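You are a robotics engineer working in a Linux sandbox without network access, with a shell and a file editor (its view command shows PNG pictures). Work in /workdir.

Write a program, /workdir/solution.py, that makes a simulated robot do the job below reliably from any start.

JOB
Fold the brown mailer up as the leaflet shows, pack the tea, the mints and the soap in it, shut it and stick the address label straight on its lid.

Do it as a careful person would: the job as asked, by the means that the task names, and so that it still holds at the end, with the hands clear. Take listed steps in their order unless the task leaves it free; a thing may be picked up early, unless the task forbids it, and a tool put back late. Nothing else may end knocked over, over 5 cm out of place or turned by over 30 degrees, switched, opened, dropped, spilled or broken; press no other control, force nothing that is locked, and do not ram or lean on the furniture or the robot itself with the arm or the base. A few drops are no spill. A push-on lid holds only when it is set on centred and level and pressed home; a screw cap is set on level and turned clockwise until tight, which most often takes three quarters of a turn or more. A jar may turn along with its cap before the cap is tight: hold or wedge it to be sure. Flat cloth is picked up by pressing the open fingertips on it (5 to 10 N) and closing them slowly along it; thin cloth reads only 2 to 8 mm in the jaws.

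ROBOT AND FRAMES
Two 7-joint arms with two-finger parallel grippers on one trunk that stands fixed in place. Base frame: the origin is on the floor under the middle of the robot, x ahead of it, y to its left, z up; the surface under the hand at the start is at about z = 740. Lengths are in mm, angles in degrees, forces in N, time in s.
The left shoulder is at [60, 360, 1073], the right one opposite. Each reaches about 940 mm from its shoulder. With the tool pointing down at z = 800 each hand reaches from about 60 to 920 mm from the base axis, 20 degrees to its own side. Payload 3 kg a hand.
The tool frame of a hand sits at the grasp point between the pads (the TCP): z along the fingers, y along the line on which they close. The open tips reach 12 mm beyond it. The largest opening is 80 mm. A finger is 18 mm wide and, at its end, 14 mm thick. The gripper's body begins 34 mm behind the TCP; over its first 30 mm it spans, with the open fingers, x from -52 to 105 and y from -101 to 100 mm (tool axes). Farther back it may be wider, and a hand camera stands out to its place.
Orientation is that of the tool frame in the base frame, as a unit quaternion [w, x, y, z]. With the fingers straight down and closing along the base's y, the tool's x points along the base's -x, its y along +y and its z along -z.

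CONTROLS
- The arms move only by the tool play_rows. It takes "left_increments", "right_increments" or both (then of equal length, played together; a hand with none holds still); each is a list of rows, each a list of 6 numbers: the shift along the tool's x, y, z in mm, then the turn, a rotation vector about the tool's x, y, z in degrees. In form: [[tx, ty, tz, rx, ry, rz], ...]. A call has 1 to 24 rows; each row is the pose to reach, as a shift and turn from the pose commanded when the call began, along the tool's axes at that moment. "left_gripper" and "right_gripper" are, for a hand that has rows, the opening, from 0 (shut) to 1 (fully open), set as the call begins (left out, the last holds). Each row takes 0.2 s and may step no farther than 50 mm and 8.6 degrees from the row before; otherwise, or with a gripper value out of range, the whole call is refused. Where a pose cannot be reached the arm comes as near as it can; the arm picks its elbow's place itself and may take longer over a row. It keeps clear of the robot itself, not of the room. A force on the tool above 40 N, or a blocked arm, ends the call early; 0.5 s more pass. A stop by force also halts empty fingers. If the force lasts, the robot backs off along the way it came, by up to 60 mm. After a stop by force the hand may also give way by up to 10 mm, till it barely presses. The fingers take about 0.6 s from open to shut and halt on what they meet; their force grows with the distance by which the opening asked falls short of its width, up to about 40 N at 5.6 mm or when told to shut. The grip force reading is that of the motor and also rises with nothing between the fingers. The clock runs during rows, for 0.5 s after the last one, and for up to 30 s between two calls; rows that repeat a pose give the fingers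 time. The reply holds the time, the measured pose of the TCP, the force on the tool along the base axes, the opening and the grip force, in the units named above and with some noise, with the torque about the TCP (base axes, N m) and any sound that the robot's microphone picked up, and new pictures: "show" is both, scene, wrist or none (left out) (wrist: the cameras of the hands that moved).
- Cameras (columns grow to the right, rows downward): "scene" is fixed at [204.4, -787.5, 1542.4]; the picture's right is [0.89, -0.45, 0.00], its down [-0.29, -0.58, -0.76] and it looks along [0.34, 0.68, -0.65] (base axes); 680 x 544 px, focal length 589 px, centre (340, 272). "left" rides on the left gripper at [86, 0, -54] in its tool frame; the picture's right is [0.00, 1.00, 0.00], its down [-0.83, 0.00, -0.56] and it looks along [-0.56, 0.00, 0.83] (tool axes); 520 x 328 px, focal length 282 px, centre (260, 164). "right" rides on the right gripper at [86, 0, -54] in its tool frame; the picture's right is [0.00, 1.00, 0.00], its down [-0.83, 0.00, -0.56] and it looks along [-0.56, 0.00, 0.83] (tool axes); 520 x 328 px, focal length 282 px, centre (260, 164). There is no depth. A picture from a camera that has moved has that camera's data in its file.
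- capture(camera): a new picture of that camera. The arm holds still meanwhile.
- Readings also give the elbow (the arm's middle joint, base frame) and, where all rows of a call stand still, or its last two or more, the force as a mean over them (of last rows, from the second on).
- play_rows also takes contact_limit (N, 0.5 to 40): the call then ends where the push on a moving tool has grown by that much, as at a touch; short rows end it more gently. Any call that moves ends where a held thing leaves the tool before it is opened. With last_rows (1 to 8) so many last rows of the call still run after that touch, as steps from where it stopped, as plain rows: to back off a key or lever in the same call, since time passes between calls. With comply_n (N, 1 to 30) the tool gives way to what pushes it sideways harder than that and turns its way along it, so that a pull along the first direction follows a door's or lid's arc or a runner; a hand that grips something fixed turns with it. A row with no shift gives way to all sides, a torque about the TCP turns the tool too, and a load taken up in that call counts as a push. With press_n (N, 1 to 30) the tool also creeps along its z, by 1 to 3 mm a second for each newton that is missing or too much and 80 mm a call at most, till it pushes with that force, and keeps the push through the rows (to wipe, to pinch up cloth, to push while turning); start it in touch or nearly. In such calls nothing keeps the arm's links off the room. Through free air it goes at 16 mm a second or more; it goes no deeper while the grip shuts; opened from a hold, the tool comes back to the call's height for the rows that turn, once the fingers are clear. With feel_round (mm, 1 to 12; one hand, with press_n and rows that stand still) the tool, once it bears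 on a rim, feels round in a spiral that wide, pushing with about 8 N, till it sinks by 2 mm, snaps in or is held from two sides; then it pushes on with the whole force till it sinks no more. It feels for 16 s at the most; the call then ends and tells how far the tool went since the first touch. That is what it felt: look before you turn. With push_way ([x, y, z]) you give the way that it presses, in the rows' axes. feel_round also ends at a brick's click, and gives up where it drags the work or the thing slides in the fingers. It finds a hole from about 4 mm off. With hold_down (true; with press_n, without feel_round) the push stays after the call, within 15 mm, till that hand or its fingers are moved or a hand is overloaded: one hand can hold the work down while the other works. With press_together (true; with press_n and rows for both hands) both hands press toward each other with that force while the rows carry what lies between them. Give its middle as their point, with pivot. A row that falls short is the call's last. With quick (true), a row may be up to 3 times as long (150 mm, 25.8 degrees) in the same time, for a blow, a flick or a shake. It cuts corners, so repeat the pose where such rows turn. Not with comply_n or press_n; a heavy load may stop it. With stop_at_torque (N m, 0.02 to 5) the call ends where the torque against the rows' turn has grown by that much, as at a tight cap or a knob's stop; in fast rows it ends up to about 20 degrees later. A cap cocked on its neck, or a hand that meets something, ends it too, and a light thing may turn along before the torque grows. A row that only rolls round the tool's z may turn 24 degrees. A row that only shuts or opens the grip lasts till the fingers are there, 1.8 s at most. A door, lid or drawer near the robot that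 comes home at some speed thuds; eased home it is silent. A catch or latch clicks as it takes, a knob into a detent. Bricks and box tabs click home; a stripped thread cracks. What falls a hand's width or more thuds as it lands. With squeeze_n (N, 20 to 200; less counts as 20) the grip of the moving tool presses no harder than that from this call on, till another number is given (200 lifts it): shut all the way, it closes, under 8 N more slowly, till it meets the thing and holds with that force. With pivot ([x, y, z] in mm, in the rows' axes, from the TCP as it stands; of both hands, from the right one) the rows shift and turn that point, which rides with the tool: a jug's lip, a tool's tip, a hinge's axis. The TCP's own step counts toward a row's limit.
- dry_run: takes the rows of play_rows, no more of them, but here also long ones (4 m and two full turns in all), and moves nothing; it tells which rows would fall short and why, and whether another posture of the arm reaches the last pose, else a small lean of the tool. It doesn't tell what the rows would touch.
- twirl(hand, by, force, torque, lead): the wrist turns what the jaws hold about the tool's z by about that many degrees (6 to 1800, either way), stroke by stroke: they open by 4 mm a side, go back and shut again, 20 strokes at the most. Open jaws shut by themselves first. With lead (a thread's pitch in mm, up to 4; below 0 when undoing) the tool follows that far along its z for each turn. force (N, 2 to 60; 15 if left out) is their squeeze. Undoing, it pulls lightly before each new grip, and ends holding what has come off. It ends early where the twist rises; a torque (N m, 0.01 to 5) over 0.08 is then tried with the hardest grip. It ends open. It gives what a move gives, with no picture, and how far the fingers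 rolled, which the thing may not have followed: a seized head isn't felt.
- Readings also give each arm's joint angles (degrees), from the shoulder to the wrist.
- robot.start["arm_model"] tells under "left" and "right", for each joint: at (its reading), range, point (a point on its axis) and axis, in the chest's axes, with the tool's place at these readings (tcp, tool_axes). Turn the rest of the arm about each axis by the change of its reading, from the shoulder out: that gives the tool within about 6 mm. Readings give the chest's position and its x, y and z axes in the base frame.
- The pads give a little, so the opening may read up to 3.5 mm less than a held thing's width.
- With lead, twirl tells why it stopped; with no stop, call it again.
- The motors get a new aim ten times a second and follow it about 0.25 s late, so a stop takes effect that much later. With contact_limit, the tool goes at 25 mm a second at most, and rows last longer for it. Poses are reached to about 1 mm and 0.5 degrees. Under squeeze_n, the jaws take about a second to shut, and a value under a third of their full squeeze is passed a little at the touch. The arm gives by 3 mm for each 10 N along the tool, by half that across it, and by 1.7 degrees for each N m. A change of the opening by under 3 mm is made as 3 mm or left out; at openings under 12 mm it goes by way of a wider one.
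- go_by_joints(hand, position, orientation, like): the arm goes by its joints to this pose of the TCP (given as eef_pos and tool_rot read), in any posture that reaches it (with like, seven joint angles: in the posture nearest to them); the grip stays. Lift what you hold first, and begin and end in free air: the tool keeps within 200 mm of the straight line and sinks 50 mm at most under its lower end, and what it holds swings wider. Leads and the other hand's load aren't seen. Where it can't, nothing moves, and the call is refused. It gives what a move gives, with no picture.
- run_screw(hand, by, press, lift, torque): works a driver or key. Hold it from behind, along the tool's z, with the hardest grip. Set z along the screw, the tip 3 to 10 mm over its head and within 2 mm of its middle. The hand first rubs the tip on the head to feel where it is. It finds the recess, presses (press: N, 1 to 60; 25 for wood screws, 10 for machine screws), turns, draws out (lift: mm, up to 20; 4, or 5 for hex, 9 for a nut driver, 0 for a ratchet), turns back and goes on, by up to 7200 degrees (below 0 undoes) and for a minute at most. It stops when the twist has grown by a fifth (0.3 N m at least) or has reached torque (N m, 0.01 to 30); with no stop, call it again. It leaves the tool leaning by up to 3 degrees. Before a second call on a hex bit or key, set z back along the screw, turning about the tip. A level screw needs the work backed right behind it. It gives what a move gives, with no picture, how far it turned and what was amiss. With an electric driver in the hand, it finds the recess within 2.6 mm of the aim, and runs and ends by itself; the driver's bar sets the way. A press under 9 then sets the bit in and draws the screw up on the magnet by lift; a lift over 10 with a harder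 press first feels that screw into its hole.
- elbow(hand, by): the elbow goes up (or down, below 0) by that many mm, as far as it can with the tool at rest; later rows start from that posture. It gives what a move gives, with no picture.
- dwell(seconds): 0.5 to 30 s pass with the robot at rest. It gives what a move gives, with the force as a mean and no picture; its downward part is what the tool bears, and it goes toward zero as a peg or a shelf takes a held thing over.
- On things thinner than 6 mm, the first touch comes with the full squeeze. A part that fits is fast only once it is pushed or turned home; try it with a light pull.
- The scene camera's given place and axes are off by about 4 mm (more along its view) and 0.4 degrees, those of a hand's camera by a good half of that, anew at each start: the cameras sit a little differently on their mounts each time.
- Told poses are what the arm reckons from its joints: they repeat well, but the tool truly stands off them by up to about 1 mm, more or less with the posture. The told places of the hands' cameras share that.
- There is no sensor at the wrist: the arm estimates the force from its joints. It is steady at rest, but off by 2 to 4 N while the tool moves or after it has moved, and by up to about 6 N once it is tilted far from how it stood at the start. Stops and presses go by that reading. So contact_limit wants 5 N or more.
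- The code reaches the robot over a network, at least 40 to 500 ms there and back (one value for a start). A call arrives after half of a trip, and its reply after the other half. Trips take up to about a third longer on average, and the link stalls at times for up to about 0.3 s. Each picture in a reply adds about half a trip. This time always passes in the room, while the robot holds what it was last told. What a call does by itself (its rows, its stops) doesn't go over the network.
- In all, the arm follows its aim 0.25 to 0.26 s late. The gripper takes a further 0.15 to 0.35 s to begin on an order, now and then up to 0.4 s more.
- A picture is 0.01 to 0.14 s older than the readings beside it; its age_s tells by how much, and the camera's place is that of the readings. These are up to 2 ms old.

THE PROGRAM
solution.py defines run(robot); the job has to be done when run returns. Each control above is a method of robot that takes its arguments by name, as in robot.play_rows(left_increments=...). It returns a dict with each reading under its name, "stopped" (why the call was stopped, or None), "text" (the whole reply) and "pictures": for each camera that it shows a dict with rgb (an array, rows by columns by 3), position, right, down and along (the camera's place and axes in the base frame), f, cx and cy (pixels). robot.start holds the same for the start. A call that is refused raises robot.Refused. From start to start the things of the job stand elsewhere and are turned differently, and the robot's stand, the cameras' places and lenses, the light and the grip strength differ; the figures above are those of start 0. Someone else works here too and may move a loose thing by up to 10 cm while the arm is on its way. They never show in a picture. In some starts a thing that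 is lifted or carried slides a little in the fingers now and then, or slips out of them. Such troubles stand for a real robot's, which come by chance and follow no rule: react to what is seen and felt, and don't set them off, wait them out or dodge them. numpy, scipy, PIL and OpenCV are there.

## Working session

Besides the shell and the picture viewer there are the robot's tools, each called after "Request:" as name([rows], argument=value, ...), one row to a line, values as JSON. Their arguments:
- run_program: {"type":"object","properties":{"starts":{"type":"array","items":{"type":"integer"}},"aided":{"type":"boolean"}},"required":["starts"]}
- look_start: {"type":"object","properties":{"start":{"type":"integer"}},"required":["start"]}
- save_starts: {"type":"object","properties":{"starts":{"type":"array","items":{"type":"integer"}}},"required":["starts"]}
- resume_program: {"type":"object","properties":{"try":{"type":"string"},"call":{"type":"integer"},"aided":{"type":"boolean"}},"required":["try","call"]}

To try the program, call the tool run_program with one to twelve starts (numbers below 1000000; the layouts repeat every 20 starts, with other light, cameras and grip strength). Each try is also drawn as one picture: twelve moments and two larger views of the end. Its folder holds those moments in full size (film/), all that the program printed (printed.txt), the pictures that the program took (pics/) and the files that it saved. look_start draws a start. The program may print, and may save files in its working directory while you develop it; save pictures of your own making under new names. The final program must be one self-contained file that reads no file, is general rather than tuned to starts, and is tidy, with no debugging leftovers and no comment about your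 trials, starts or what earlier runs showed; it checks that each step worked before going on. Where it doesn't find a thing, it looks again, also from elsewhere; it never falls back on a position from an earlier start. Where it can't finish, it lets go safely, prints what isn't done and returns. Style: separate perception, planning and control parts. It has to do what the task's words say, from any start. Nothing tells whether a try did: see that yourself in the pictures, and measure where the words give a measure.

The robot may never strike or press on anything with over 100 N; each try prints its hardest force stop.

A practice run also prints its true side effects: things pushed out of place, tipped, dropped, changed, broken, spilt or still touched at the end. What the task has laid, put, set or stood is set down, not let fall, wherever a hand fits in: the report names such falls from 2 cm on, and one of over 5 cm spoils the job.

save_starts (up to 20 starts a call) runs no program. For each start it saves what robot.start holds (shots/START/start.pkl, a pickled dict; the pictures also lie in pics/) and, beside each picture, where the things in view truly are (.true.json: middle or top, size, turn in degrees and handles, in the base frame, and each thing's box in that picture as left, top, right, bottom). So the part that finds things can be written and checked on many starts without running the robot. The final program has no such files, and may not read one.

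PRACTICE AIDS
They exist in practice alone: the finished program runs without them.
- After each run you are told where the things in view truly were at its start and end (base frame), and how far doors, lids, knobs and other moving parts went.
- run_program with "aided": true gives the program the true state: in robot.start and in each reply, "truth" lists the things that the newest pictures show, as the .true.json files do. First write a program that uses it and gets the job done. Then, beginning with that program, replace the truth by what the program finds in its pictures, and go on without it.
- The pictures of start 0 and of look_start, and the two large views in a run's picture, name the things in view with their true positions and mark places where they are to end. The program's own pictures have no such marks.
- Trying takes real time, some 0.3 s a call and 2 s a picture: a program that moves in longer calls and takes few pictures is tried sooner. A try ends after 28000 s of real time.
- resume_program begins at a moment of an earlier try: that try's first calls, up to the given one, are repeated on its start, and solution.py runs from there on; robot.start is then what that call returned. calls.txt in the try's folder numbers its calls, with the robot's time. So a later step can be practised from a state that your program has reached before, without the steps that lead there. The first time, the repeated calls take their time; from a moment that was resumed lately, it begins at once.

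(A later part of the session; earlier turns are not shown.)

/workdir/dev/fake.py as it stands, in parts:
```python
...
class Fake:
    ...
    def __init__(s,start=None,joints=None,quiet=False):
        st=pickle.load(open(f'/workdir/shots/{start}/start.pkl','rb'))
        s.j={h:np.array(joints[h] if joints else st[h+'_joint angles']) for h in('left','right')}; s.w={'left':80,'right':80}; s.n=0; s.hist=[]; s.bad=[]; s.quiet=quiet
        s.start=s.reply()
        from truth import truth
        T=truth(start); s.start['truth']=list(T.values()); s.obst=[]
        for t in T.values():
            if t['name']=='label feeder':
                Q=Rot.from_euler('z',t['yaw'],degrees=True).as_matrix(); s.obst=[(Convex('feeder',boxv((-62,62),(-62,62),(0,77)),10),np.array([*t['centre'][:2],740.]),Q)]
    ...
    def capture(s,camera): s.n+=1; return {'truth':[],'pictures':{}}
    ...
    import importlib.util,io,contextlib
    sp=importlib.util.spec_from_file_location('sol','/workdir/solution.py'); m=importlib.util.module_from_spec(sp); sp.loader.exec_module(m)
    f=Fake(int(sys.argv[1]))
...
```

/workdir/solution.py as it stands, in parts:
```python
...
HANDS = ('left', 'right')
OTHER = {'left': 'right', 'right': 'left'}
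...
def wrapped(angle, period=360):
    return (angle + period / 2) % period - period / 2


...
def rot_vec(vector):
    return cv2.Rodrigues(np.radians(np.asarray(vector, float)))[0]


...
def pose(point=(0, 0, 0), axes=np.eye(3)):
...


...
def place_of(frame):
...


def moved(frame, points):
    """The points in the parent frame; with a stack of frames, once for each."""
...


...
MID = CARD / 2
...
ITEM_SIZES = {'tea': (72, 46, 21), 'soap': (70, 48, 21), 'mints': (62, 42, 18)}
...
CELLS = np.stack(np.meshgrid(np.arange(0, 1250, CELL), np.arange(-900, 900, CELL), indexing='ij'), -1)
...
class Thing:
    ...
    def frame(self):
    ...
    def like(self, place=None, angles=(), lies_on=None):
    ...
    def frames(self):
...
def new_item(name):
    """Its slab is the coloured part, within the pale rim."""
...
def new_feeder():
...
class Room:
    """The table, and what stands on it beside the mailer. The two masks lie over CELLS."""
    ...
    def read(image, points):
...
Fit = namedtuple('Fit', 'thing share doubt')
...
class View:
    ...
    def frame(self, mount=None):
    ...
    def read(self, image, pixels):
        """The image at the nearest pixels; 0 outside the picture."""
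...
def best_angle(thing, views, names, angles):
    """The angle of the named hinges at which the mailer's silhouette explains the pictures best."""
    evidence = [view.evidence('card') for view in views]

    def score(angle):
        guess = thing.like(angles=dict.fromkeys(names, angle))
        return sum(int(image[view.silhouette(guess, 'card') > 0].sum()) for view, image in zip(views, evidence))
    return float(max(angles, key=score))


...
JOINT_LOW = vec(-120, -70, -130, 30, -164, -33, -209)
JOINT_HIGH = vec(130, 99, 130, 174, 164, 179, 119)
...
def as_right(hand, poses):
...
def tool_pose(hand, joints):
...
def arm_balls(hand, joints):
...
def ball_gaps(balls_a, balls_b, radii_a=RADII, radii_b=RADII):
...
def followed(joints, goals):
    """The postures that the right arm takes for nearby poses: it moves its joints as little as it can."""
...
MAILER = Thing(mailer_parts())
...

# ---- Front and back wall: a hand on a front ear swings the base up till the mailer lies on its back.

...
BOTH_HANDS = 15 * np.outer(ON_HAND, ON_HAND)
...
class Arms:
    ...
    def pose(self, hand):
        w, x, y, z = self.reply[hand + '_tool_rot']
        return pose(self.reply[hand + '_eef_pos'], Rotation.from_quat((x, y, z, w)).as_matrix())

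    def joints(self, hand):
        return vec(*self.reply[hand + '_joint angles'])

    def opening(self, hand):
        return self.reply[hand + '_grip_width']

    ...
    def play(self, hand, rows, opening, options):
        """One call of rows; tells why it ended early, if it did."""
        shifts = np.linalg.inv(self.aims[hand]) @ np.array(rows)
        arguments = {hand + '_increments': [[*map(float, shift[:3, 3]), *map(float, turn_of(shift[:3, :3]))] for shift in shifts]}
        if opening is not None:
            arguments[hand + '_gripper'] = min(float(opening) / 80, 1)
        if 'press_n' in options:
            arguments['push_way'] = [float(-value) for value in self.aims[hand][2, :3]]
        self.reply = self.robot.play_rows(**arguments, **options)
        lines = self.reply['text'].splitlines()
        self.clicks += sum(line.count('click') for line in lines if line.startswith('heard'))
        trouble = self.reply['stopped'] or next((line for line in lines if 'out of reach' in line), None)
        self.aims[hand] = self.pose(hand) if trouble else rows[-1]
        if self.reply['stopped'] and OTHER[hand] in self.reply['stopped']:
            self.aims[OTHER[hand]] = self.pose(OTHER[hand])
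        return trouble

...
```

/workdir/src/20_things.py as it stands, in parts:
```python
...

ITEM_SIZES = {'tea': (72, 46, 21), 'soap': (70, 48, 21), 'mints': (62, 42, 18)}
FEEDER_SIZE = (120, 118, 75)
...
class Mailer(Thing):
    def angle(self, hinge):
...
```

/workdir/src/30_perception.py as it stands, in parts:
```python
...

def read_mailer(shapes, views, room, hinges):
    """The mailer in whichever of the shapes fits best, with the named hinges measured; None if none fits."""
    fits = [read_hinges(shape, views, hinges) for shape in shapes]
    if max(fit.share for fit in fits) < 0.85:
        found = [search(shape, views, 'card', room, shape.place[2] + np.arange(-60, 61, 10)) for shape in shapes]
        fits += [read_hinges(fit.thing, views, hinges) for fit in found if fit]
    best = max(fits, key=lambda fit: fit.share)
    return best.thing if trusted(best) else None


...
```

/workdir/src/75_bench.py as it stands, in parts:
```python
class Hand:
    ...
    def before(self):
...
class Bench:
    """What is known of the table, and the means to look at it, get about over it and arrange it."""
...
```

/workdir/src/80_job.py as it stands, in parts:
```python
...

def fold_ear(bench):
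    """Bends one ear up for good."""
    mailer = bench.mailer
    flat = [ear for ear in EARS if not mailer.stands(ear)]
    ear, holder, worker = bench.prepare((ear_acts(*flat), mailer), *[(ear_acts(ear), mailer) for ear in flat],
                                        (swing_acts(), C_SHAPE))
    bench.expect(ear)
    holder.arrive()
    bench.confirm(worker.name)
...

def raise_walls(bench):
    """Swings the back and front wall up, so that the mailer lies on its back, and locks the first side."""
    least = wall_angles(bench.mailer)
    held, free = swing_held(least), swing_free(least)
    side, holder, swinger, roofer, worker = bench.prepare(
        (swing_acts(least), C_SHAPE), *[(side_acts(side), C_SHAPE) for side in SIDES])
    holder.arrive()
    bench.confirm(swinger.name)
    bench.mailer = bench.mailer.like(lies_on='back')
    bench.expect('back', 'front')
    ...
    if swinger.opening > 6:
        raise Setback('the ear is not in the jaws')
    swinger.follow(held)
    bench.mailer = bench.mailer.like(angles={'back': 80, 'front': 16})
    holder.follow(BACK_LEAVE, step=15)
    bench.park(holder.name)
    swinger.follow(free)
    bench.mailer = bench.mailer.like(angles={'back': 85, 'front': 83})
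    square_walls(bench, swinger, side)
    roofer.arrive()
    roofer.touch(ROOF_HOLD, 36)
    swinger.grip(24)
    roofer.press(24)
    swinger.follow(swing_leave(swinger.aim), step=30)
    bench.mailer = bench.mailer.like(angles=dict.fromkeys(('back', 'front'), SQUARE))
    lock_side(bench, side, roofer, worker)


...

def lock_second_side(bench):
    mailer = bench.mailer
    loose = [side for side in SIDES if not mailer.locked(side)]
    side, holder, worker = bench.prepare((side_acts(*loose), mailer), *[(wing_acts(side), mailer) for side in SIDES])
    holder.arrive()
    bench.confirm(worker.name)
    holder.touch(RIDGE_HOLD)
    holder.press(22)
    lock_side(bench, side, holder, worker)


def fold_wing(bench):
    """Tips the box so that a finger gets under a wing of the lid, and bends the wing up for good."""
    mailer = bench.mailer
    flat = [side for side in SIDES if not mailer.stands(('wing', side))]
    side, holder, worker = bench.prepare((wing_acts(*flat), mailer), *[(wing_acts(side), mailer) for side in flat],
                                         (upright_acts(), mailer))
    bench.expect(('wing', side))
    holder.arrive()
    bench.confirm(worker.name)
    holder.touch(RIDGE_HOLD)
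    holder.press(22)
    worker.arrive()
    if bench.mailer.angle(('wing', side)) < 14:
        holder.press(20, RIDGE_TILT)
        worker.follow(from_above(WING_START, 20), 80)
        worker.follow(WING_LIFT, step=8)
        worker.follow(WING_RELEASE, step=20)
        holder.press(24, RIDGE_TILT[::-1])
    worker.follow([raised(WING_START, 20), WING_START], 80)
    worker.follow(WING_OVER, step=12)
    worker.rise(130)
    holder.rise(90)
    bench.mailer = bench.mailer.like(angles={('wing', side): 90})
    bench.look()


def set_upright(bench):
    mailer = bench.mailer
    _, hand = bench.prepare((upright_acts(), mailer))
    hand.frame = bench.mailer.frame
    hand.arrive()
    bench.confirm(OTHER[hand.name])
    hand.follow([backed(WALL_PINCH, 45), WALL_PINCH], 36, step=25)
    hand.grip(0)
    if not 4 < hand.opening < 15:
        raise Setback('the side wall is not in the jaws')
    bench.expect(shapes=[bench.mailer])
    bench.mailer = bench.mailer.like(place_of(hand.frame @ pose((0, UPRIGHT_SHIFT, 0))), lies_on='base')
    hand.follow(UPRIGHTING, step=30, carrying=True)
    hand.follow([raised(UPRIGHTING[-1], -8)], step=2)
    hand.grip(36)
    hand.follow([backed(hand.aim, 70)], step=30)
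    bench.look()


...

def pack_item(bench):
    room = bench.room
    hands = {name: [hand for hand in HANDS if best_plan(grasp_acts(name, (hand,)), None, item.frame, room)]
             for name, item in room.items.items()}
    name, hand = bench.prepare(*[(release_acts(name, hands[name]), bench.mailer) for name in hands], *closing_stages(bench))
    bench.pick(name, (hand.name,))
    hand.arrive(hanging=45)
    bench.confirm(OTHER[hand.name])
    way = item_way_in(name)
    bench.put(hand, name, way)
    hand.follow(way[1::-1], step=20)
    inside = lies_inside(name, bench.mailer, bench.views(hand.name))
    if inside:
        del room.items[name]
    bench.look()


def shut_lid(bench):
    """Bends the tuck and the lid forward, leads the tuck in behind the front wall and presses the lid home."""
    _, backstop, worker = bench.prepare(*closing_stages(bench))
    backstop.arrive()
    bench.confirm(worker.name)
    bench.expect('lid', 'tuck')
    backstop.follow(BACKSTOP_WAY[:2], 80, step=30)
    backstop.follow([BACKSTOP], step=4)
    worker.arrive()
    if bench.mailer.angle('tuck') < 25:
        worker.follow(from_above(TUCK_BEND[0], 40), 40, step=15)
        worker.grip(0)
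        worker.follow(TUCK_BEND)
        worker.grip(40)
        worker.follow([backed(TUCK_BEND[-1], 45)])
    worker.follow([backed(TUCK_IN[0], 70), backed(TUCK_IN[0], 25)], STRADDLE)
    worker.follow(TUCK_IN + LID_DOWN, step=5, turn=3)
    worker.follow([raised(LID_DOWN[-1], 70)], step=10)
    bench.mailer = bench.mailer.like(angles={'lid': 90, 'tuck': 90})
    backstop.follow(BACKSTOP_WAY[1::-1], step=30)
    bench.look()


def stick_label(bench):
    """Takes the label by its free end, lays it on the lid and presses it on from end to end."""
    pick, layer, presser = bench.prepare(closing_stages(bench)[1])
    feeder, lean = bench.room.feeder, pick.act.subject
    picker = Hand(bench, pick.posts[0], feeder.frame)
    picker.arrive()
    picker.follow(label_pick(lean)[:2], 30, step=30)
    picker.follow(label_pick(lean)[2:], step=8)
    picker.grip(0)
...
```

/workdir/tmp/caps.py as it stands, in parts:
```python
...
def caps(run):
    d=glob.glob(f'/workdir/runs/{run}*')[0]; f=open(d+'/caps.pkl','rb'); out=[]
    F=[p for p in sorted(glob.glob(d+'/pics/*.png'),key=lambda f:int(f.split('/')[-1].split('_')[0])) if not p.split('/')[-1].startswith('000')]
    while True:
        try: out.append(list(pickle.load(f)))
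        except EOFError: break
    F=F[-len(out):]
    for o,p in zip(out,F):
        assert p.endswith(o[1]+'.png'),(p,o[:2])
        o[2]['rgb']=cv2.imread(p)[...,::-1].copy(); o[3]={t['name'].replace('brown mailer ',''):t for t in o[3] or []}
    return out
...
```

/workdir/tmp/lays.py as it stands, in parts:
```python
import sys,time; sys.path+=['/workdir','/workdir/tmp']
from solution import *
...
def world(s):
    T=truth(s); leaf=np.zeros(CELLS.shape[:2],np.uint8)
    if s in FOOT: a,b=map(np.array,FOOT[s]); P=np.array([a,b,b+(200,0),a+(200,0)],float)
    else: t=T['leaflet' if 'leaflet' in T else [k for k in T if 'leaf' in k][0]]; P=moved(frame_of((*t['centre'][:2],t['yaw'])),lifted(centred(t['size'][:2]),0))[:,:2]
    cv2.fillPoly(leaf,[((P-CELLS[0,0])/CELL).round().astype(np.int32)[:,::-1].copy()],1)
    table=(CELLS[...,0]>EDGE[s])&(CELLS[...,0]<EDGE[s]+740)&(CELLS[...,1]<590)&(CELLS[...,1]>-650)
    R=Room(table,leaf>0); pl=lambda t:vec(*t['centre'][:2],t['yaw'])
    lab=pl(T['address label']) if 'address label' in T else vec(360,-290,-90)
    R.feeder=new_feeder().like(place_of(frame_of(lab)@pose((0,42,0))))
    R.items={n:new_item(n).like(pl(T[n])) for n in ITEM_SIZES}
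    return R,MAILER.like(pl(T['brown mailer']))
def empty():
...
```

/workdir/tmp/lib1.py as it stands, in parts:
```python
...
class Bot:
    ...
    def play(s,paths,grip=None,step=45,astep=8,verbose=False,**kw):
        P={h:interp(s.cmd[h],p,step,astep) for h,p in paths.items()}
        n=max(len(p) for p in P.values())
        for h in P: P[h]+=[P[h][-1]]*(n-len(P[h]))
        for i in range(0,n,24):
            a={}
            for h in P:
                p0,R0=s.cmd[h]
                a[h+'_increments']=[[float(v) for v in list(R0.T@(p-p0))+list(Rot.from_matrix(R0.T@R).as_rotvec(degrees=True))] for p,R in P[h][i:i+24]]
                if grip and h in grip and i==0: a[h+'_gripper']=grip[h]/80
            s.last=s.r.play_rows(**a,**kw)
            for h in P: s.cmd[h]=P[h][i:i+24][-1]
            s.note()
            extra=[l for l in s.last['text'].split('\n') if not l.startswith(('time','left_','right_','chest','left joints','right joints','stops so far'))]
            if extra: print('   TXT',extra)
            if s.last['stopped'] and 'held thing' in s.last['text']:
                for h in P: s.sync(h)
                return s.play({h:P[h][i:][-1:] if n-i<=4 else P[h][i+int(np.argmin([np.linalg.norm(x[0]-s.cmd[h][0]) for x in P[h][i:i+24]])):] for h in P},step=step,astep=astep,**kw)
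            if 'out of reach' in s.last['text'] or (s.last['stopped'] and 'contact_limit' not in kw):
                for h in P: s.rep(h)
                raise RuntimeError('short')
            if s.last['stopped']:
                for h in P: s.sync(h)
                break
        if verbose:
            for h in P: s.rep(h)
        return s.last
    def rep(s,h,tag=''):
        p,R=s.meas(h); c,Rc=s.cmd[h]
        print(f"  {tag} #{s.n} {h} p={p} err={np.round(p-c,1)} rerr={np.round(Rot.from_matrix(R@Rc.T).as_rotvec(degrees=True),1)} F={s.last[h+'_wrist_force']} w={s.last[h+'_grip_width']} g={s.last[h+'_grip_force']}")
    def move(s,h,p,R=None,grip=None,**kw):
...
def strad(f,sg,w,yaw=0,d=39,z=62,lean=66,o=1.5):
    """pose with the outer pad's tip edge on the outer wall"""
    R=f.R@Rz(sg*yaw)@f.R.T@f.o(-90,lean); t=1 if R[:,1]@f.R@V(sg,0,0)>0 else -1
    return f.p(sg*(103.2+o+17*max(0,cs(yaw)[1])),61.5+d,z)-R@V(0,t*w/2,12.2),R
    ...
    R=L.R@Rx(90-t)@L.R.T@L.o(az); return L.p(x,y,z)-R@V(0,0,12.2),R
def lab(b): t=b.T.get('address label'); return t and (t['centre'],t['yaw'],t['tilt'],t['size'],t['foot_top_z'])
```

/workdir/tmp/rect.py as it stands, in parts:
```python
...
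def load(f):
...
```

```bash
cd /workdir && cat > dev/tail.py <<'P'
# ---- development wrapper (not part of the final program)
import pickle,base64,zlib,time,traceback,builtins
STATE=None; STOP=None
_log=open('log.txt','w')
def log(*a): _log.write(' '.join(str(x) for x in a)+'\n'); _log.flush()
def print(*a): log('PRINT',*a); builtins.print(*a)
np.set_printoptions(precision=1,suppress=True,linewidth=200)
TN={'front':'front wall','back':'back wall','lid':'lid','tuck':'tuck flap'}
for _s,_n in((1,'right'),(-1,'left')):
    TN.update({('ear',_s,-1):_n+' front ear',('ear',_s,1):_n+' back ear',('wall',_s):_n+' outer wall',('rim',_s):_n+' wall top',('lining',_s):_n+' inner wall',('wing',_s):_n+' lid wing'})
class Logged:
    def __init__(s,robot,n=0):
        s.r=robot; s.start=robot.start; s.Refused=robot.Refused; s.n=n; s.T={}; s.take(s.start); s.t=0
    def take(s,r):
        t=r.get('truth') or []
        t=t['things'] if isinstance(t,dict) else t
        for x in t: s.T[x['name'].replace('brown mailer ','')]=dict(x,n=getattr(s,'n',0))
    def __getattr__(s,name):
        def call(**kw):
            try: r=getattr(s.r,name)(**kw)
            except s.Refused as e: s.n+=1; log('   #%d REFUSED'%s.n,name,str(e)[:200]); raise
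            s.n+=1; s.take(r); s.t=r.get('time',s.t)
            ex=[l for l in r.get('text','').split('\n') if not l.startswith(('time','left_','right_','chest','left joints','right joints','stops so far'))]
            if ex and name!='capture': log('   #%d'%s.n,name,' / '.join(ex)[:150])
            if name=='capture':
                c=kw['camera']; p=dict(r['pictures'][c]); p.pop('rgb')
                with open('caps.pkl','ab') as o: pickle.dump((s.n,c,p,r.get('truth')),o)
            else:
                h=kw.get('hand') or ('left' if 'left_increments' in kw else 'right')
                with open('moves.txt','a') as o: o.write(f"{s.n} {name[:4]} {h[0]} rows={len(kw.get(h+'_increments',[]))} p={r[h+'_eef_pos']} F={r[h+'_wrist_force']} w={r[h+'_grip_width']} g={r[h+'_grip_force']} oF={r[OTHER[h]+'_wrist_force']} q={[round(x) for x in r[h+'_joint angles']]}\n")
            return r
        return call
def thing_data(t): return t and (t.place,t.angles,t.lies_on)
def thing_from(base,d): return d and base.like(*d) if d and d[0] is not None else base
def save_state(b,n):
    r=b.room; rep={k:v for k,v in b.arms.reply.items() if k not in('pictures','truth')}
    d=dict(n=n,mailer=thing_data(b.mailer),table=np.packbits(r.inland_map>0),leaflet=np.packbits(r.leaflet_map<0),items={k:thing_data(v) for k,v in r.items.items()},feeder=thing_data(r.feeder),mounts=b.eyes.mounts,reply=rep,aims=b.arms.aims,unsure=b.unsure,
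           extra={k:v for k,v in vars(b).items() if isinstance(v,(bool,int,float,str,set))})
    with open('states.pkl','ab') as o: pickle.dump(d,o)
def load_state(d,robot):
    if robot is not None: robot.start=d['reply']
    b=Bench(robot or type('R',(),{'start':d['reply']})); un=lambda k:np.unpackbits(d[k])[:CELLS[...,0].size].reshape(CELLS.shape[:2])>0
    b.room=Room(un('table'),un('leaflet')); b.room.items={k:thing_from(new_item(k),v) for k,v in d['items'].items()}; b.room.feeder=d['feeder'] and thing_from(new_feeder(),d['feeder'])
    b.mailer=thing_from(MAILER,d['mailer']); b.eyes.mounts.update(d['mounts']); b.arms.aims=d['aims']; b.unsure=d['unsure']; vars(b).update(d['extra']); return b
def compare(r,m,tag,keys=None):
    T={k:t for k,t in r.T.items() if t['n']>=r.n-1}; t=T.get('brown mailer'); err=''
    if t: err='err %s yaw %.1f'%(moved(m.frames()['base'],(0,0,MID))-t['centre'],wrapped(m.place[2]-t['yaw']))
    ab=lambda k:''.join(w[0] for w in TN[k].split())
    A=' '.join('%s=%.0f/%s'%(ab(k),m.angle(k),T[TN[k]].get('now') if TN[k] in T else '?') for k in TN if k in(keys or ()) or (TN[k] in T and abs(T[TN[k]].get('now',0)-m.angle(k))>4))
    log('  #%d %s'%(r.n,tag),m.place,m.lies_on,err,A)
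def run(robot):
    d=STATE and pickle.loads(zlib.decompress(base64.b64decode(STATE))); r=Logged(robot,d['n'] if d else 0)
    b=load_state(d,r) if d else Bench(r); G=globals(); t0=time.time()
    def wrap(owner,name,after=None,before=None):
        f=owner[name] if isinstance(owner,dict) else getattr(owner,name)
        def g(*a,**k):
            if before: before(*a,**k)
            x=f(*a,**k)
            if after: after(x,*a,**k)
            return x
        g.__name__=name
        owner.__setitem__(name,g) if isinstance(owner,dict) else setattr(owner,name,g)
    class Stop(BaseException): pass
    for name in('fold_ear','raise_walls','lock_second_side','fold_wing','set_upright','pack_item','shut_lid','stick_label'):
        def enter(b,name=name):
            save_state(b,r.n); log('== %s #%d t=%.0f real=%.0f'%(name,r.n,r.t,time.time()-t0))
            if name==STOP: raise Stop
        wrap(G,name,before=enter)
    wrap(Bench,'survey',lambda x,b:compare(r,b.mailer,'survey'))
    wrap(G,'read_mailer',lambda m,shapes,views,room,hinges:compare(r,m,'look',hinges) if m else log('  #%d look FAILED'%r.n))
    wrap(G,'square_walls',lambda x,b,*a:compare(r,b.mailer,'square',('back','front')))
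    wrap(Bench,'prepare',lambda x,b,*a:log('  plan',x[0] if not isinstance(x[0],Plan) else x[0].act.subject,[h.name for h in x[1:]],b.mailer.place))
    wrap(Bench,'slide',before=lambda b,p:log('  slide #%d'%r.n,p.posts[0].hand,'merit %.0f'%p.merit,b.mailer.place,'->',place_of(b.mailer.frame@p.act.subject[0][-1]@np.linalg.inv(p.act.subject[0][0]))))
    wrap(Bench,'pick',lambda h,b,n,hs:log('  picked #%d'%r.n,n,h.name,place_of(h.frame),r.T.get(n,{}).get('centre'),r.T.get(n,{}).get('yaw'),h.opening))
    try: (G.get('experiment') or do_job)(b)
    except Stop: pass
    except Exception: log(traceback.format_exc())
    log('END #%d t=%.0f real=%.0f'%(r.n,r.t,time.time()-t0))
    if r.T:
        for h in HANDS: r.capture(camera=h)
        for k in('brown mailer','inside','lid','tuck flap','address label',*ITEM_SIZES):
            t=r.T.get(k)
            if t and t['n']>=r.n-1: log('   ',k,*[t[x] for x in('centre','yaw','tilt','now','foot_top_z') if x in t])
P
cat > dv <<'P'
#!/usr/bin/env python
# dv [RUN CALL] [stop=STEP] [x=FILE]: builds solution.py with the dev tail
import sys,glob,pickle,zlib,base64,os
os.chdir('/workdir'); a=[x for x in sys.argv[1:] if '=' not in x]; o=dict(x.split('=') for x in sys.argv[1:] if '=' in x)
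tail=open('dev/tail.py').read()
if a:
    f=open(glob.glob(f'runs/{a[0]}*')[0]+'/states.pkl','rb')
    while (d:=pickle.load(f))['n']!=int(a[1]): pass
    tail=tail.replace('STATE=None','STATE=%r'%base64.b64encode(zlib.compress(pickle.dumps(d))).decode())
if 'stop' in o: tail=tail.replace('STOP=None','STOP=%r'%o['stop'])
open('solution.py','w').write('\n\n'.join([open(f).read() for f in sorted(glob.glob('src/*.py'))]+[tail]+([open(o['x']).read()] if 'x' in o else [])))
P
chmod +x dv; cat > lg <<'P'
#!/bin/bash
for d in /workdir/runs/$1*/; do echo "--- $(basename $d)"; cut -c1-${2:-200} $d/log.txt; done
P
cat > dev/fake2.py <<'P'
"""Offline dry run of the job with perfect beliefs: finds planning failures and code errors."""
import sys,time,os; sys.path+=['/workdir','/workdir/tmp']; os.chdir('/workdir/tmp')
import solution as S
from solution import *
from lays import world
import pickle
class Fake:
    class Refused(Exception): pass
    def __init__(s,start):
        st=pickle.load(open(f'/workdir/shots/{start}/start.pkl','rb')); s.j={h:np.array(st[h+'_joint angles']) for h in HANDS}; s.w=dict.fromkeys(HANDS,80); s.start=s.reply(); s.hold=3; s.rows=0
    def reply(s,text=''):
        r={'stopped':None,'text':text,'time':0,'pictures':{}}
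        for h in HANDS:
            F=tool_pose(h,s.j[h]); x,y,z,w=Rotation.from_matrix(F[:3,:3]).as_quat()
            r.update({h+'_eef_pos':F[:3,3].round(2).tolist(),h+'_tool_rot':[w,x,y,z],h+'_wrist_force':[0,0,0],h+'_grip_width':s.w[h],h+'_grip_force':0,h+'_joint angles':s.j[h].round(2).tolist()})
        return r
    def go_by_joints(s,hand,position,orientation,like): s.j[hand]=np.array(like); return s.reply()
    def play_rows(s,**a):
        h='left' if 'left_increments' in a else 'right'; F0=tool_pose(h,s.j[h]); text=''
        if h+'_gripper' in a:
            s.w[h]=a[h+'_gripper']*80
            if s.w[h]==0:
                names=[f.f_code.co_name for f in (sys._getframe(i) for i in range(1,9))]; s.w[h]=45 if 'pick' in names else 9 if 'set_upright' in names else 3
                if 'lock_side' in names: text='heard: click, click'
        for row in a[h+'_increments']:
            j=followed(s.j[h][None],as_right(h,F0@pose(row[:3],rot_vec(row[3:])))[None])[0]
            if ((j<JOINT_LOW)|(j>JOINT_HIGH)).any(): text='out of reach %s'%j.round(); break
            s.j[h]=j; s.rows+=1
            g=(ball_gaps(arm_balls('left',s.j['left']),arm_balls('right',s.j['right']))+BOTH_HANDS).min()
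            if g<0: S.log('   GAP %.0f'%g,[sys._getframe(i).f_code.co_name+str(sys._getframe(i).f_lineno) for i in range(4,7)])
        return s.reply(text)
def trial(start):
    R,M=world(start); f=Fake(start)
    def survey(b): b.room,b.mailer=R,M
    Bench.survey=survey; Bench.views=lambda b,*h:[]; Bench.confirm=lambda b,h:None
    S.read_mailer=lambda shapes,*a:shapes[0]; S.refound=lambda t,*a:t; S.best_angle=lambda *a:23; S.lies_inside=lambda *a:True
    S.read_hinges=lambda m,*a:Fit(m,1,0.5)
    if os.path.exists('/workdir/dev/fakex.py'): exec(open('/workdir/dev/fakex.py').read())
    S._log=sys.stdout; S.save_state=lambda *a:None; S.compare=lambda *a:None; S.builtins=type('B',(),{'print':lambda *a:None})
    S.run(f)
trial(int(sys.argv[1]))
P
./dv && time python dev/fake2.py 9
```

```text
== fold_ear #0 t=0 real=0
  plan ('ear', -1, -1) ['right', 'left'] [ 424.  -83. -100.]
   #1 go_by_joints 
   #2 go_by_joints 
   #3 play_rows 
   #4 play_rows 
   #5 play_rows 
   #6 go_by_joints 
   #7 go_by_joints 
   #8 play_rows 
   #9 play_rows 
   #10 play_rows 
   #11 play_rows 
   #12 play_rows 
   #13 play_rows 
   #14 play_rows 
   #15 play_rows 
   #16 play_rows 
   #17 go_by_joints 
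   #18 go_by_joints 
   #19 go_by_joints 
   #20 go_by_joints 
== fold_ear #20 t=0 real=0
  plan ('ear', 1, 1) ['left', 'right'] [ 424.  -83. -100.]
   #21 go_by_joints 
   #22 go_by_joints 
   #23 play_rows 
   #24 play_rows 
   #25 play_rows 
   #26 go_by_joints 
   #27 play_rows 
   #28 play_rows 
   #29 play_rows 
   #30 play_rows 
   #31 play_rows 
   #32 play_rows 
   #33 play_rows 
   #34 play_rows 
   #35 play_rows 
   #36 go_by_joints 
   #37 go_by_joints 
   #38 go_by_joints 
== fold_ear #38 t=0 real=1
  plan ('ear', -1, 1) ['left', 'right'] [ 424.  -83. -100.]
   #39 go_by_joints 
   #40 go_by_joints 
   #41 play_rows 
   #42 play_rows 
   #43 play_rows 
   #44 go_by_joints 
   #45 go_by_joints 
   #46 play_rows 
   #47 play_rows 
   #48 play_rows 
   #49 play_rows 
   #50 play_rows 
   #51 play_rows 
   #52 play_rows 
   #53 play_rows 
   #54 play_rows 
   #55 go_by_joints 
   #56 go_by_joints 
   #57 go_by_joints 
   #58 go_by_joints 
   #59 go_by_joints 
== fold_ear #59 t=0 real=1
  slide #59 left merit 24 [ 424.  -83. -100.] -> [440. -80. -70.]
   #60 go_by_joints 
   #61 go_by_joints 
   #62 play_rows 
   #63 play_rows 
   #64 play_rows 
   #65 play_rows 
   #66 play_rows 
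   #67 go_by_joints 
   #68 go_by_joints 
  plan ('ear', 1, -1) ['left', 'right'] [440. -80. -70.]
   #69 go_by_joints 
   #70 play_rows 
   #71 play_rows 
   #72 play_rows 
   #73 go_by_joints 
   #74 go_by_joints 
   #75 play_rows 
   #76 play_rows 
   #77 play_rows 
   #78 play_rows 
   #79 play_rows 
   #80 play_rows 
   #81 play_rows 
   #82 play_rows 
   #83 play_rows 
   #84 go_by_joints 
   #85 go_by_joints 
   #86 go_by_joints 
== raise_walls #86 t=0 real=7
  plan -1 ['right', 'left', 'right', 'left'] [440. -80. -70.]
   #87 go_by_joints 
   #88 go_by_joints 
   #89 play_rows 
   #90 play_rows 
   #91 play_rows 
   #92 go_by_joints 
   #93 play_rows 
   #94 play_rows 
   #95 play_rows 
   #96 play_rows 
   #97 play_rows 
   #98 go_by_joints 
   #99 go_by_joints 
   #100 play_rows 
   #101 play_rows 
   #102 go_by_joints 
   #103 play_rows 
   #104 play_rows 
   #105 play_rows 
   #106 play_rows 
   #107 play_rows 
   #108 go_by_joints 
   #109 go_by_joints 
   #110 play_rows 
   #111 play_rows 
   #112 play_rows 
   #113 play_rows 
   #114 play_rows 
   #115 play_rows 
   #116 play_rows 
   #117 play_rows 
   #118 play_rows heard: click, click
   #119 play_rows heard: click, click
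   #120 play_rows 
   #121 play_rows 
   #122 play_rows 
   #123 go_by_joints 
   #124 go_by_joints 
   #125 go_by_joints 
== lock_second_side #125 t=0 real=7
  slide #125 left merit 25 [440. -80. -70.] -> [340. -60. -80.]
   #126 go_by_joints 
   #127 go_by_joints 
   #128 play_rows 
   #129 play_rows 
   #130 play_rows 
   #131 play_rows 
   #132 play_rows 
   #133 go_by_joints 
   #134 go_by_joints 
  plan 1 ['left', 'right'] [340. -60. -80.]
   #135 go_by_joints 
   #136 play_rows 
   #137 play_rows 
   #138 play_rows 
   #139 go_by_joints 
   #140 go_by_joints 
   #141 play_rows 
   #142 play_rows 
   #143 play_rows 
   #144 play_rows 
   #145 play_rows 
   #146 play_rows 
   #147 play_rows 
   #148 play_rows 
   #149 play_rows heard: click, click
   #150 play_rows heard: click, click
   #151 play_rows 
   #152 play_rows 
   #153 play_rows 
   #154 go_by_joints 
   #155 go_by_joints 
   #156 go_by_joints 
== fold_wing #156 t=0 real=11
  plan -1 ['right', 'left'] [340. -60. -80.]
   #157 go_by_joints 
   #158 go_by_joints 
   #159 go_by_joints 
   #160 play_rows 
   #161 play_rows 
   #162 play_rows 
   #163 go_by_joints 
   #164 go_by_joints 
   #165 play_rows 
   #166 play_rows 
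   #167 play_rows 
   #168 play_rows 
   #169 play_rows 
   #170 play_rows 
   #171 play_rows 
   #172 play_rows 
   #173 play_rows 
   #174 play_rows 
   #175 go_by_joints 
   #176 go_by_joints 
   #177 go_by_joints 
   #178 go_by_joints 
== fold_wing #178 t=0 real=11
  plan 1 ['left', 'right'] [340. -60. -80.]
   #179 go_by_joints 
   #180 go_by_joints 
   #181 play_rows 
   #182 play_rows 
   #183 play_rows 
   #184 go_by_joints 
   #185 go_by_joints 
   #186 play_rows 
   #187 play_rows 
   #188 play_rows 
   #189 play_rows 
   #190 play_rows 
   #191 play_rows 
   #192 play_rows 
   #193 play_rows 
   #194 play_rows 
   #195 play_rows 
   #196 go_by_joints 
   #197 go_by_joints 
   #198 go_by_joints 
   #199 go_by_joints 
   #200 go_by_joints 
== set_upright #200 t=0 real=11
  plan 1 ['right'] [340. -60. -80.]
   #201 go_by_joints 
   #202 go_by_joints 
   #203 play_rows 
   #204 play_rows 
   #205 play_rows 
   #206 play_rows 
   #207 play_rows 
   #208 play_rows 
   #209 go_by_joints 
   #210 go_by_joints 
== pack_item #210 t=0 real=12
  plan tea ['left'] [448.3 -40.9 -80. ]
   #211 go_by_joints 
   #212 play_rows 
   #213 play_rows 
   #214 play_rows 
   #215 play_rows 
   #216 play_rows 
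  picked #216 tea left [649. 225. 138.] None None 45
   #217 go_by_joints 
   #218 go_by_joints 
   #219 play_rows 
   #220 play_rows 
   #221 play_rows 
   #222 play_rows 
   #223 go_by_joints 
   #224 go_by_joints 
== pack_item #224 t=0 real=12
  plan soap ['left'] [448.3 -40.9 -80. ]
   #225 go_by_joints 
   #226 play_rows 
   #227 play_rows 
   #228 play_rows 
   #229 play_rows 
   #230 play_rows 
  picked #230 soap left [568. 356. -34.] None None 45
   #231 go_by_joints 
   #232 go_by_joints 
   #233 play_rows 
   #234 play_rows 
   #235 play_rows 
   #236 play_rows 
   #237 go_by_joints 
   #238 go_by_joints 
== pack_item #238 t=0 real=12
  plan mints ['left'] [448.3 -40.9 -80. ]
   #239 go_by_joints 
   #240 go_by_joints 
   #241 go_by_joints 
   #242 go_by_joints 
   #243 play_rows 
   #244 play_rows 
   #245 play_rows 
   #246 play_rows 
   #247 play_rows 
  picked #247 mints left [ 349.  289. -126.] None None 45
   #248 go_by_joints 
   #249 go_by_joints 
   #250 go_by_joints 
   #251 play_rows 
   #252 play_rows 
   #253 play_rows 
   #254 play_rows 
   #255 go_by_joints 
   #256 go_by_joints 
== shut_lid #256 t=0 real=13
  slide #256 right merit 9 [448.3 -40.9 -80. ] -> [ 540. -140.  -30.]
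   #257 go_by_joints 
   #258 go_by_joints 
   #259 play_rows 
   #260 play_rows 
   #261 play_rows 
   #262 play_rows 
   #263 play_rows 
   #264 play_rows 
   #265 go_by_joints 
   #266 go_by_joints 
  plan lid ['left', 'right'] [ 540. -140.  -30.]
   #267 go_by_joints 
   #268 play_rows 
   #269 play_rows 
   #270 go_by_joints 
   #271 go_by_joints 
   #272 go_by_joints 
   #273 play_rows 
   #274 play_rows 
   #275 play_rows 
   #276 play_rows 
   #277 play_rows 
   #278 play_rows 
   #279 play_rows 
   #280 play_rows 
   #281 play_rows 
   #282 play_rows 
   #283 play_rows 
   #284 play_rows 
   #285 play_rows 
   #286 go_by_joints 
   #287 go_by_joints 
   #288 go_by_joints 
== stick_label #288 t=0 real=18
  slide #288 left merit 18 [ 540. -140.  -30.] -> [ 420. -300. -150.]
   #289 go_by_joints 
   #290 play_rows 
   #291 play_rows 
   #292 play_rows 
   #293 play_rows 
   #294 play_rows 
   #295 play_rows 
   #296 play_rows 
   #297 go_by_joints 
   #298 go_by_joints 
  plan 55 ['left', 'right'] [ 420. -300. -150.]
   #299 go_by_joints 
   #300 go_by_joints 
   #301 play_rows 
   #302 play_rows 
   #303 play_rows 
   #304 play_rows 
   #305 go_by_joints 
   #306 go_by_joints 
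   #307 go_by_joints 
   #308 go_by_joints 
   #309 play_rows 
   #310 play_rows 
   #311 go_by_joints 
   #312 play_rows 
   #313 play_rows 
   #314 play_rows 
   #315 play_rows 
   #316 play_rows 
   GAP -9 ['follow1444', 'stick_label1885', 'g1993']
   GAP -23 ['follow1444', 'stick_label1885', 'g1993']
   GAP -20 ['follow1444', 'stick_label1885', 'g1993']
   #317 play_rows 
   #318 go_by_joints 
   #319 go_by_joints 
   #320 play_rows 
   #321 play_rows 
   #322 play_rows 
   #323 play_rows 
   #324 play_rows 
   #325 play_rows 
   #326 play_rows 
   #327 play_rows 
   #328 play_rows 
   #329 play_rows 
   #330 play_rows 
   #331 play_rows 
   #332 play_rows 
   #333 go_by_joints 
END #333 t=0 real=93
real	1m33.441s
user	1m30.939s
sys	0m3.472s
```

```bash
cd /workdir && sed -i "s/if not l.startswith(('time'/if l and not l.startswith(('time'/" dev/tail.py && sed -i "s/ITEM_SIZES = {'tea': (72, 46, 21), 'soap': (70, 48, 21), 'mints': (62, 42, 18)}/ITEM_SIZES = {'tea': (72, 46, 21), 'mints': (62, 42, 18), 'soap': (70, 48, 21)}/" src/20_things.py && ./dv stop=stick_label && wc -l src/*
```

```text
  127 src/10_geometry.py
  197 src/20_things.py
  303 src/30_perception.py
  119 src/40_arm.py
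  260 src/50_moves.py
  218 src/60_placement.py
   86 src/65_acts.py
   91 src/70_control.py
  235 src/75_bench.py
  279 src/80_job.py
 1915 total
```

Request:
run_program(starts=[9], aided=true)

```text
start 9: the program ran to its end; ended at 1187 s after 543 calls; force stops 2, the hardest at 40 N; side effects: none; picture: runs/064_start9/film.png
truly, at the start (base frame, mm): brown mailer middle [424.0, -83.0, 741.0], turned -100.0 degrees; tea middle [649.0, 225.0, 750.0], turned 138.0 degrees; brown mailer inside top [428.0, -83.0, 743.0], turned -100.0 degrees; mints middle [349.0, 289.0, 749.0], turned -126.0 degrees; soap middle [568.0, 356.0, 750.0], turned -34.0 degrees; address label middle [539.0, -387.0, 815.0], turned -125.0 degrees; brown mailer left inner wall middle [460.0, 121.0, 741.0], turned to 0.0 degrees (shut 90.0, open 0.0); brown mailer left wall top middle [453.0, 87.0, 741.0], turned to 0.0 degrees (shut 90.0, open 0.0); brown mailer left outer wall middle [447.0, 51.0, 741.0], turned to 0.0 degrees (shut 90.0, open 0.0); brown mailer left back ear middle [537.0, 27.0, 741.0], turned to 0.0 degrees (shut 90.0, open 0.0); brown mailer right lid wing middle [588.0, -229.0, 741.0], turned to 0.0 degrees (shut 90.0, open 0.0); brown mailer left front ear middle [354.0, 59.0, 741.0], turned to -0.0 degrees (shut 90.0, open 0.0); brown mailer lid middle [607.0, -115.0, 741.0], turned to -0.0 degrees (shut 90.0, open 0.0); brown mailer tuck flap middle [695.0, -130.0, 741.0], turned to -0.0 degrees (shut 90.0, open 0.0); label feeder middle [573.0, -411.0, 777.0], turned -125.0 degrees; brown mailer right back ear middle [493.0, -224.0, 741.0], turned to 0.0 degrees (shut 90.0, open 0.0)
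truly, at the end (base frame, mm): brown mailer middle [409.0, 47.0, 803.0], turned -99.0 degrees; tea middle [649.0, 225.0, 750.0], turned 138.0 degrees; mints middle [349.0, 289.0, 749.0], turned -126.0 degrees; soap middle [568.0, 356.0, 750.0], turned -34.0 degrees; address label middle [539.0, -387.0, 815.0], turned -125.0 degrees; label feeder middle [573.0, -411.0, 777.0], turned -125.0 degrees; brown mailer left outer wall middle [458.0, 144.0, 803.0], turned to 89.6 degrees (shut 90.0, open 0.0); brown mailer left wall top middle [489.0, 136.0, 803.0], turned to 88.0 degrees (shut 90.0, open 0.0); brown mailer left inner wall middle [457.0, 137.0, 803.0], turned to 91.4 degrees (shut 90.0, open 0.0); brown mailer right inner wall middle [455.0, -117.0, 803.0], turned to 27.2 degrees (shut 90.0, open 0.0); brown mailer right wall top middle [420.0, -117.0, 803.0], turned to 44.9 degrees (shut 90.0, open 0.0); brown mailer front wall middle [441.0, 42.0, 864.0], turned to 90.6 degrees (shut 90.0, open 0.0); brown mailer right front ear middle [424.0, -57.0, 837.0], turned to 89.0 degrees (shut 90.0, open 0.0); brown mailer right outer wall middle [405.0, -86.0, 803.0], turned to 30.2 degrees (shut 90.0, open 0.0)
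truly, parts that move: brown mailer left inner wall turns from 90 (shut) to 0 (open) degrees: 0 at the start, 0 to 100.8 on the way, 91.4 at the end; brown mailer left wall top turns from 90 (shut) to 0 (open) degrees: 0 at the start, 0 to 99.6 on the way, 88 at the end; brown mailer left outer wall turns from 90 (shut) to 0 (open) degrees: 0 at the start, 0 to 90.4 on the way, 89.6 at the end; brown mailer left back ear turns from 90 (shut) to 0 (open) degrees: 0 at the start, 0 to 172 on the way, 89.5 at the end; brown mailer right lid wing turns from 90 (shut) to 0 (open) degrees: 0 at the start, 0 to 0.2 on the way, 0.1 at the end; brown mailer left front ear turns from 90 (shut) to 0 (open) degrees: -0 at the start, -0 to 172 on the way, 89.6 at the end; brown mailer lid turns from 90 (shut) to 0 (open) degrees: -0 at the start, -0 to 0.6 on the way, 0.2 at the end; brown mailer tuck flap turns from 90 (shut) to 0 (open) degrees: -0 at the start, -0 to -0 on the way, -0 at the end
fold the ears: stopped in row 10 (left hand): the force on the tool passed its limit at 40 N (the readings are from after the stop); the commanded pose is now the measured one
lock the side walls: stopped in row 1 (left hand): the force on the tool passed its limit at 40 N (the readings are from after the stop); the commanded pose is now the measured one
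not done: lock the side walls
not done: fold the wings
not done: set the box upright
not done: pack the tea, mints, soap
not done: shut the lid
not done: stick the label on
```

```bash
cd /workdir && ./lg 064 170 | head -90
```

```text
--- 064_start9
  #18 survey [ 423.   -83.8 -100. ] base err [-1.  -0.8  0.5] yaw -0.0 
== fold_ear #18 t=32 real=30
  plan ('ear', -1, -1) ['right', 'left'] [ 423.   -83.8 -100. ]
  #42 look [423.9 -84.  -99.9] base err [-0.1 -1.   0.5] yaw 0.1 lfe=91/?
== fold_ear #42 t=87 real=103
  plan ('ear', 1, 1) ['left', 'right'] [423.9 -84.  -99.9]
  #64 look [423.4 -84.  -99.8] base err [-0.6 -1.  -0.5] yaw 0.2 rbe=92/88.6
== fold_ear #64 t=134 real=167
  plan ('ear', -1, 1) ['left', 'right'] [423.4 -84.  -99.8]
   #77 play_rows stopped in row 10 (left hand): the force on the tool passed its limit at 40 N (the readings are from after the stop); the commanded pose is now the me
PRINT fold the ears: stopped in row 10 (left hand): the force on the tool passed its limit at 40 N (the readings are from after the stop); the commanded pose is now the m
  #89 look [ 423.4  -86.4 -100.2] base err [-0.6 -1.4 -0.5] yaw -0.2 lbe=1/?
== fold_ear #89 t=180 real=222
  plan ('ear', -1, 1) ['left', 'right'] [ 423.4  -86.4 -100.2]
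  #114 look [ 423.2  -87.8 -100.5] base err [ 0.2 -1.8 -0.5] yaw -0.5 lbe=91/?
== fold_ear #114 t=231 real=290
  slide #114 left merit 23 [ 423.2  -87.8 -100.5] -> [440. -80. -70.]
  #126 look [439.6 -81.5 -70. ] base err [-0.4 -1.5 -0.5] yaw 0.0 rbe=94/88.4 lfe=91/? lbe=92/?
  plan ('ear', 1, -1) ['left', 'right'] [439.6 -81.5 -70. ]
  #148 look [439.8 -81.4 -70.1] base err [-0.2 -1.4 -0.5] yaw -0.1 rfe=91/89.0 rbe=94/88.4
== raise_walls #148 t=305 real=399
  slide #148 right merit 24 [439.8 -81.4 -70.1] -> [360.  -0. -90.]
  #160 look [359.8  -0.6 -89.9] base err [-0.2 -0.6 -0.5] yaw 0.1 rfe=92/? rbe=92/? lfe=90/? lbe=92/?
  plan -1 ['right', 'left', 'right', 'left'] [359.8  -0.6 -89.9]
  #177 square [366.4  -1.9 -89.5] back err [-2.  -0.4 -0.2] yaw 0.5 fw=84/86.3 bw=85/87.7
   #190 play_rows stopped in row 3 (left hand): the held thing left the tool; the commanded pose is now the measured one
   #194 play_rows stopped in row 2 (left hand): the held thing left the tool; the commanded pose is now the measured one
   #197 play_rows heard: click, click
  #205 look [363.4  -4.2 -89.2] back err [-0.1 -1.3  0. ] yaw 0.8 
== lock_second_side #205 t=440 real=617
  plan 1 ['left', 'right'] [363.4  -4.2 -89.2]
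  #236 look [362.   -2.2 -90.3] back err [ 0.5 -0.5  0. ] yaw -0.3 rfe=92/87.8 row=-0/-0.3 rwt=14/34.5 riw=21/-0.4
== lock_second_side #236 t=511 real=729
  plan 1 ['left', 'right'] [362.   -2.2 -90.3]
  #267 look [359.9  -2.  -91. ] back err [ 0.4 -1.1  0. ] yaw -0.0 row=-1/-0.9 rwt=15/35.0 riw=21/-0.3
== lock_second_side #267 t=578 real=838
  plan 1 ['left', 'right'] [359.9  -2.  -91. ]
  #296 look [359.5  -2.5 -91.2] back err [ 0.  -1.8  0. ] yaw -0.2 row=15/15.6 rwt=11/32.1 riw=22/0.2
== lock_second_side #296 t=646 real=944
  plan 1 ['left', 'right'] [359.5  -2.5 -91.2]
  #325 look [358.6  -2.2 -91.4] back err [ 0.1 -1.7  0. ] yaw 0.6 rfe=92/86.8 row=21/20.2 rwt=7/29.2 riw=21/-0.2
== lock_second_side #325 t=714 real=1058
  plan 1 ['left', 'right'] [358.6  -2.2 -91.4]
  #354 look [ 344.9    9.4 -100. ] back err [-0.6 -1.3  0. ] yaw 0.0 row=26/42.3 rwt=91/44.5 riw=1/27.3
== lock_second_side #354 t=778 real=1158
  slide #354 left merit 21 [ 344.9    9.4 -100. ] -> [360.  40. -90.]
  #366 look [360.6  39.  -89.4] back err [ 0.1 -2.3  0. ] yaw 0.6 rwt=91/44.5 riw=1/27.3 lwt=80/87.2 liw=100/92.2
  plan 1 ['left', 'right'] [360.6  39.  -89.4]
  #395 look [347.2  51.9 -98.2] back err [ 0.1 -2.8  0. ] yaw 0.8 row=28/? rwt=94/44.9 riw=-19/27.2 lwt=80/87.2 liw=100/92.2
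== lock_second_side #395 t=869 real=1289
  plan 1 ['left', 'right'] [347.2  51.9 -98.2]
  #426 look [ 334.8   67.3 -107.9] back err [-0.7 -2.6  0. ] yaw 0.1 row=33/? rwt=107/44.9 riw=-38/27.2 lwt=80/87.2 liw=100/92.2
== lock_second_side #426 t=939 real=1393
  slide #426 left merit 23 [ 334.8   67.3 -107.9] -> [360.  40. -90.]
  #438 look [360.7  40.9 -89.7] back err [ 0.2 -1.7  0. ] yaw 0.3 rwt=107/44.9 riw=-38/27.2 lwt=80/88.1 liw=100/91.3
  plan 1 ['left', 'right'] [360.7  40.9 -89.7]
  #469 look [346.9  54.2 -98.6] back err [-0.3 -2.   0. ] yaw 0.4 row=22/? rwt=111/44.9 riw=-32/27.2 lwt=80/88.0 liw=100/91.3
== lock_second_side #469 t=1032 real=1555
  plan 1 ['left', 'right'] [346.9  54.2 -98.6]
   #486 play_rows stopped in row 1 (left hand): the force on the tool passed its limit at 40 N (the readings are from after the stop); the commanded pose is now the mea
PRINT lock the side walls: stopped in row 1 (left hand): the force on the tool passed its limit at 40 N (the readings are from after the stop); the commanded pose is now 
  #498 look [ 329.1   84.3 -113.8] back err [-0.6 -2.5  0. ] yaw 0.2 row=38/? rwt=78/? riw=-10/27.2 lwt=80/88.0 liw=100/91.3
== lock_second_side #498 t=1088 real=1648
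  slide #498 left merit 22 [ 329.1   84.3 -113.8] -> [360.  40. -90.]
  #510 look [361.2  40.5 -89.6] back err [ 0.7 -2.1  0. ] yaw 0.4 rwt=78/44.9 riw=-10/27.2 lwt=80/88.0 liw=100/91.4
  plan 1 ['left', 'right'] [361.2  40.5 -89.6]
  #541 look [348.1  53.1 -98.4] back err [-0.1 -2.9  0. ] yaw 0.6 row=26/? rwt=101/44.9 riw=-26/27.2 lwt=80/88.0 liw=100/91.4
PRINT not done: lock the side walls
PRINT not done: fold the wings
PRINT not done: set the box upright
PRINT not done: pack the tea, mints, soap
PRINT not done: shut the lid
PRINT not done: stick the label on
END #541 t=1185 real=1799
    brown mailer [409.0, 47.0, 803.0] -99.0 90 [742.0, 864.0]
    inside -99.0
    address label [539.0, -387.0, 815.0] -125.0 0 [814.0, 816.0]
    tea [649.0, 225.0, 750.0] 138.0 0 [740.0, 761.0]
    mints [349.0, 289.0, 749.0] -126.0 0 [740.0, 758.0]
    soap [568.0, 356.0, 750.0] -34.0 0 [740.0, 761.0]
```

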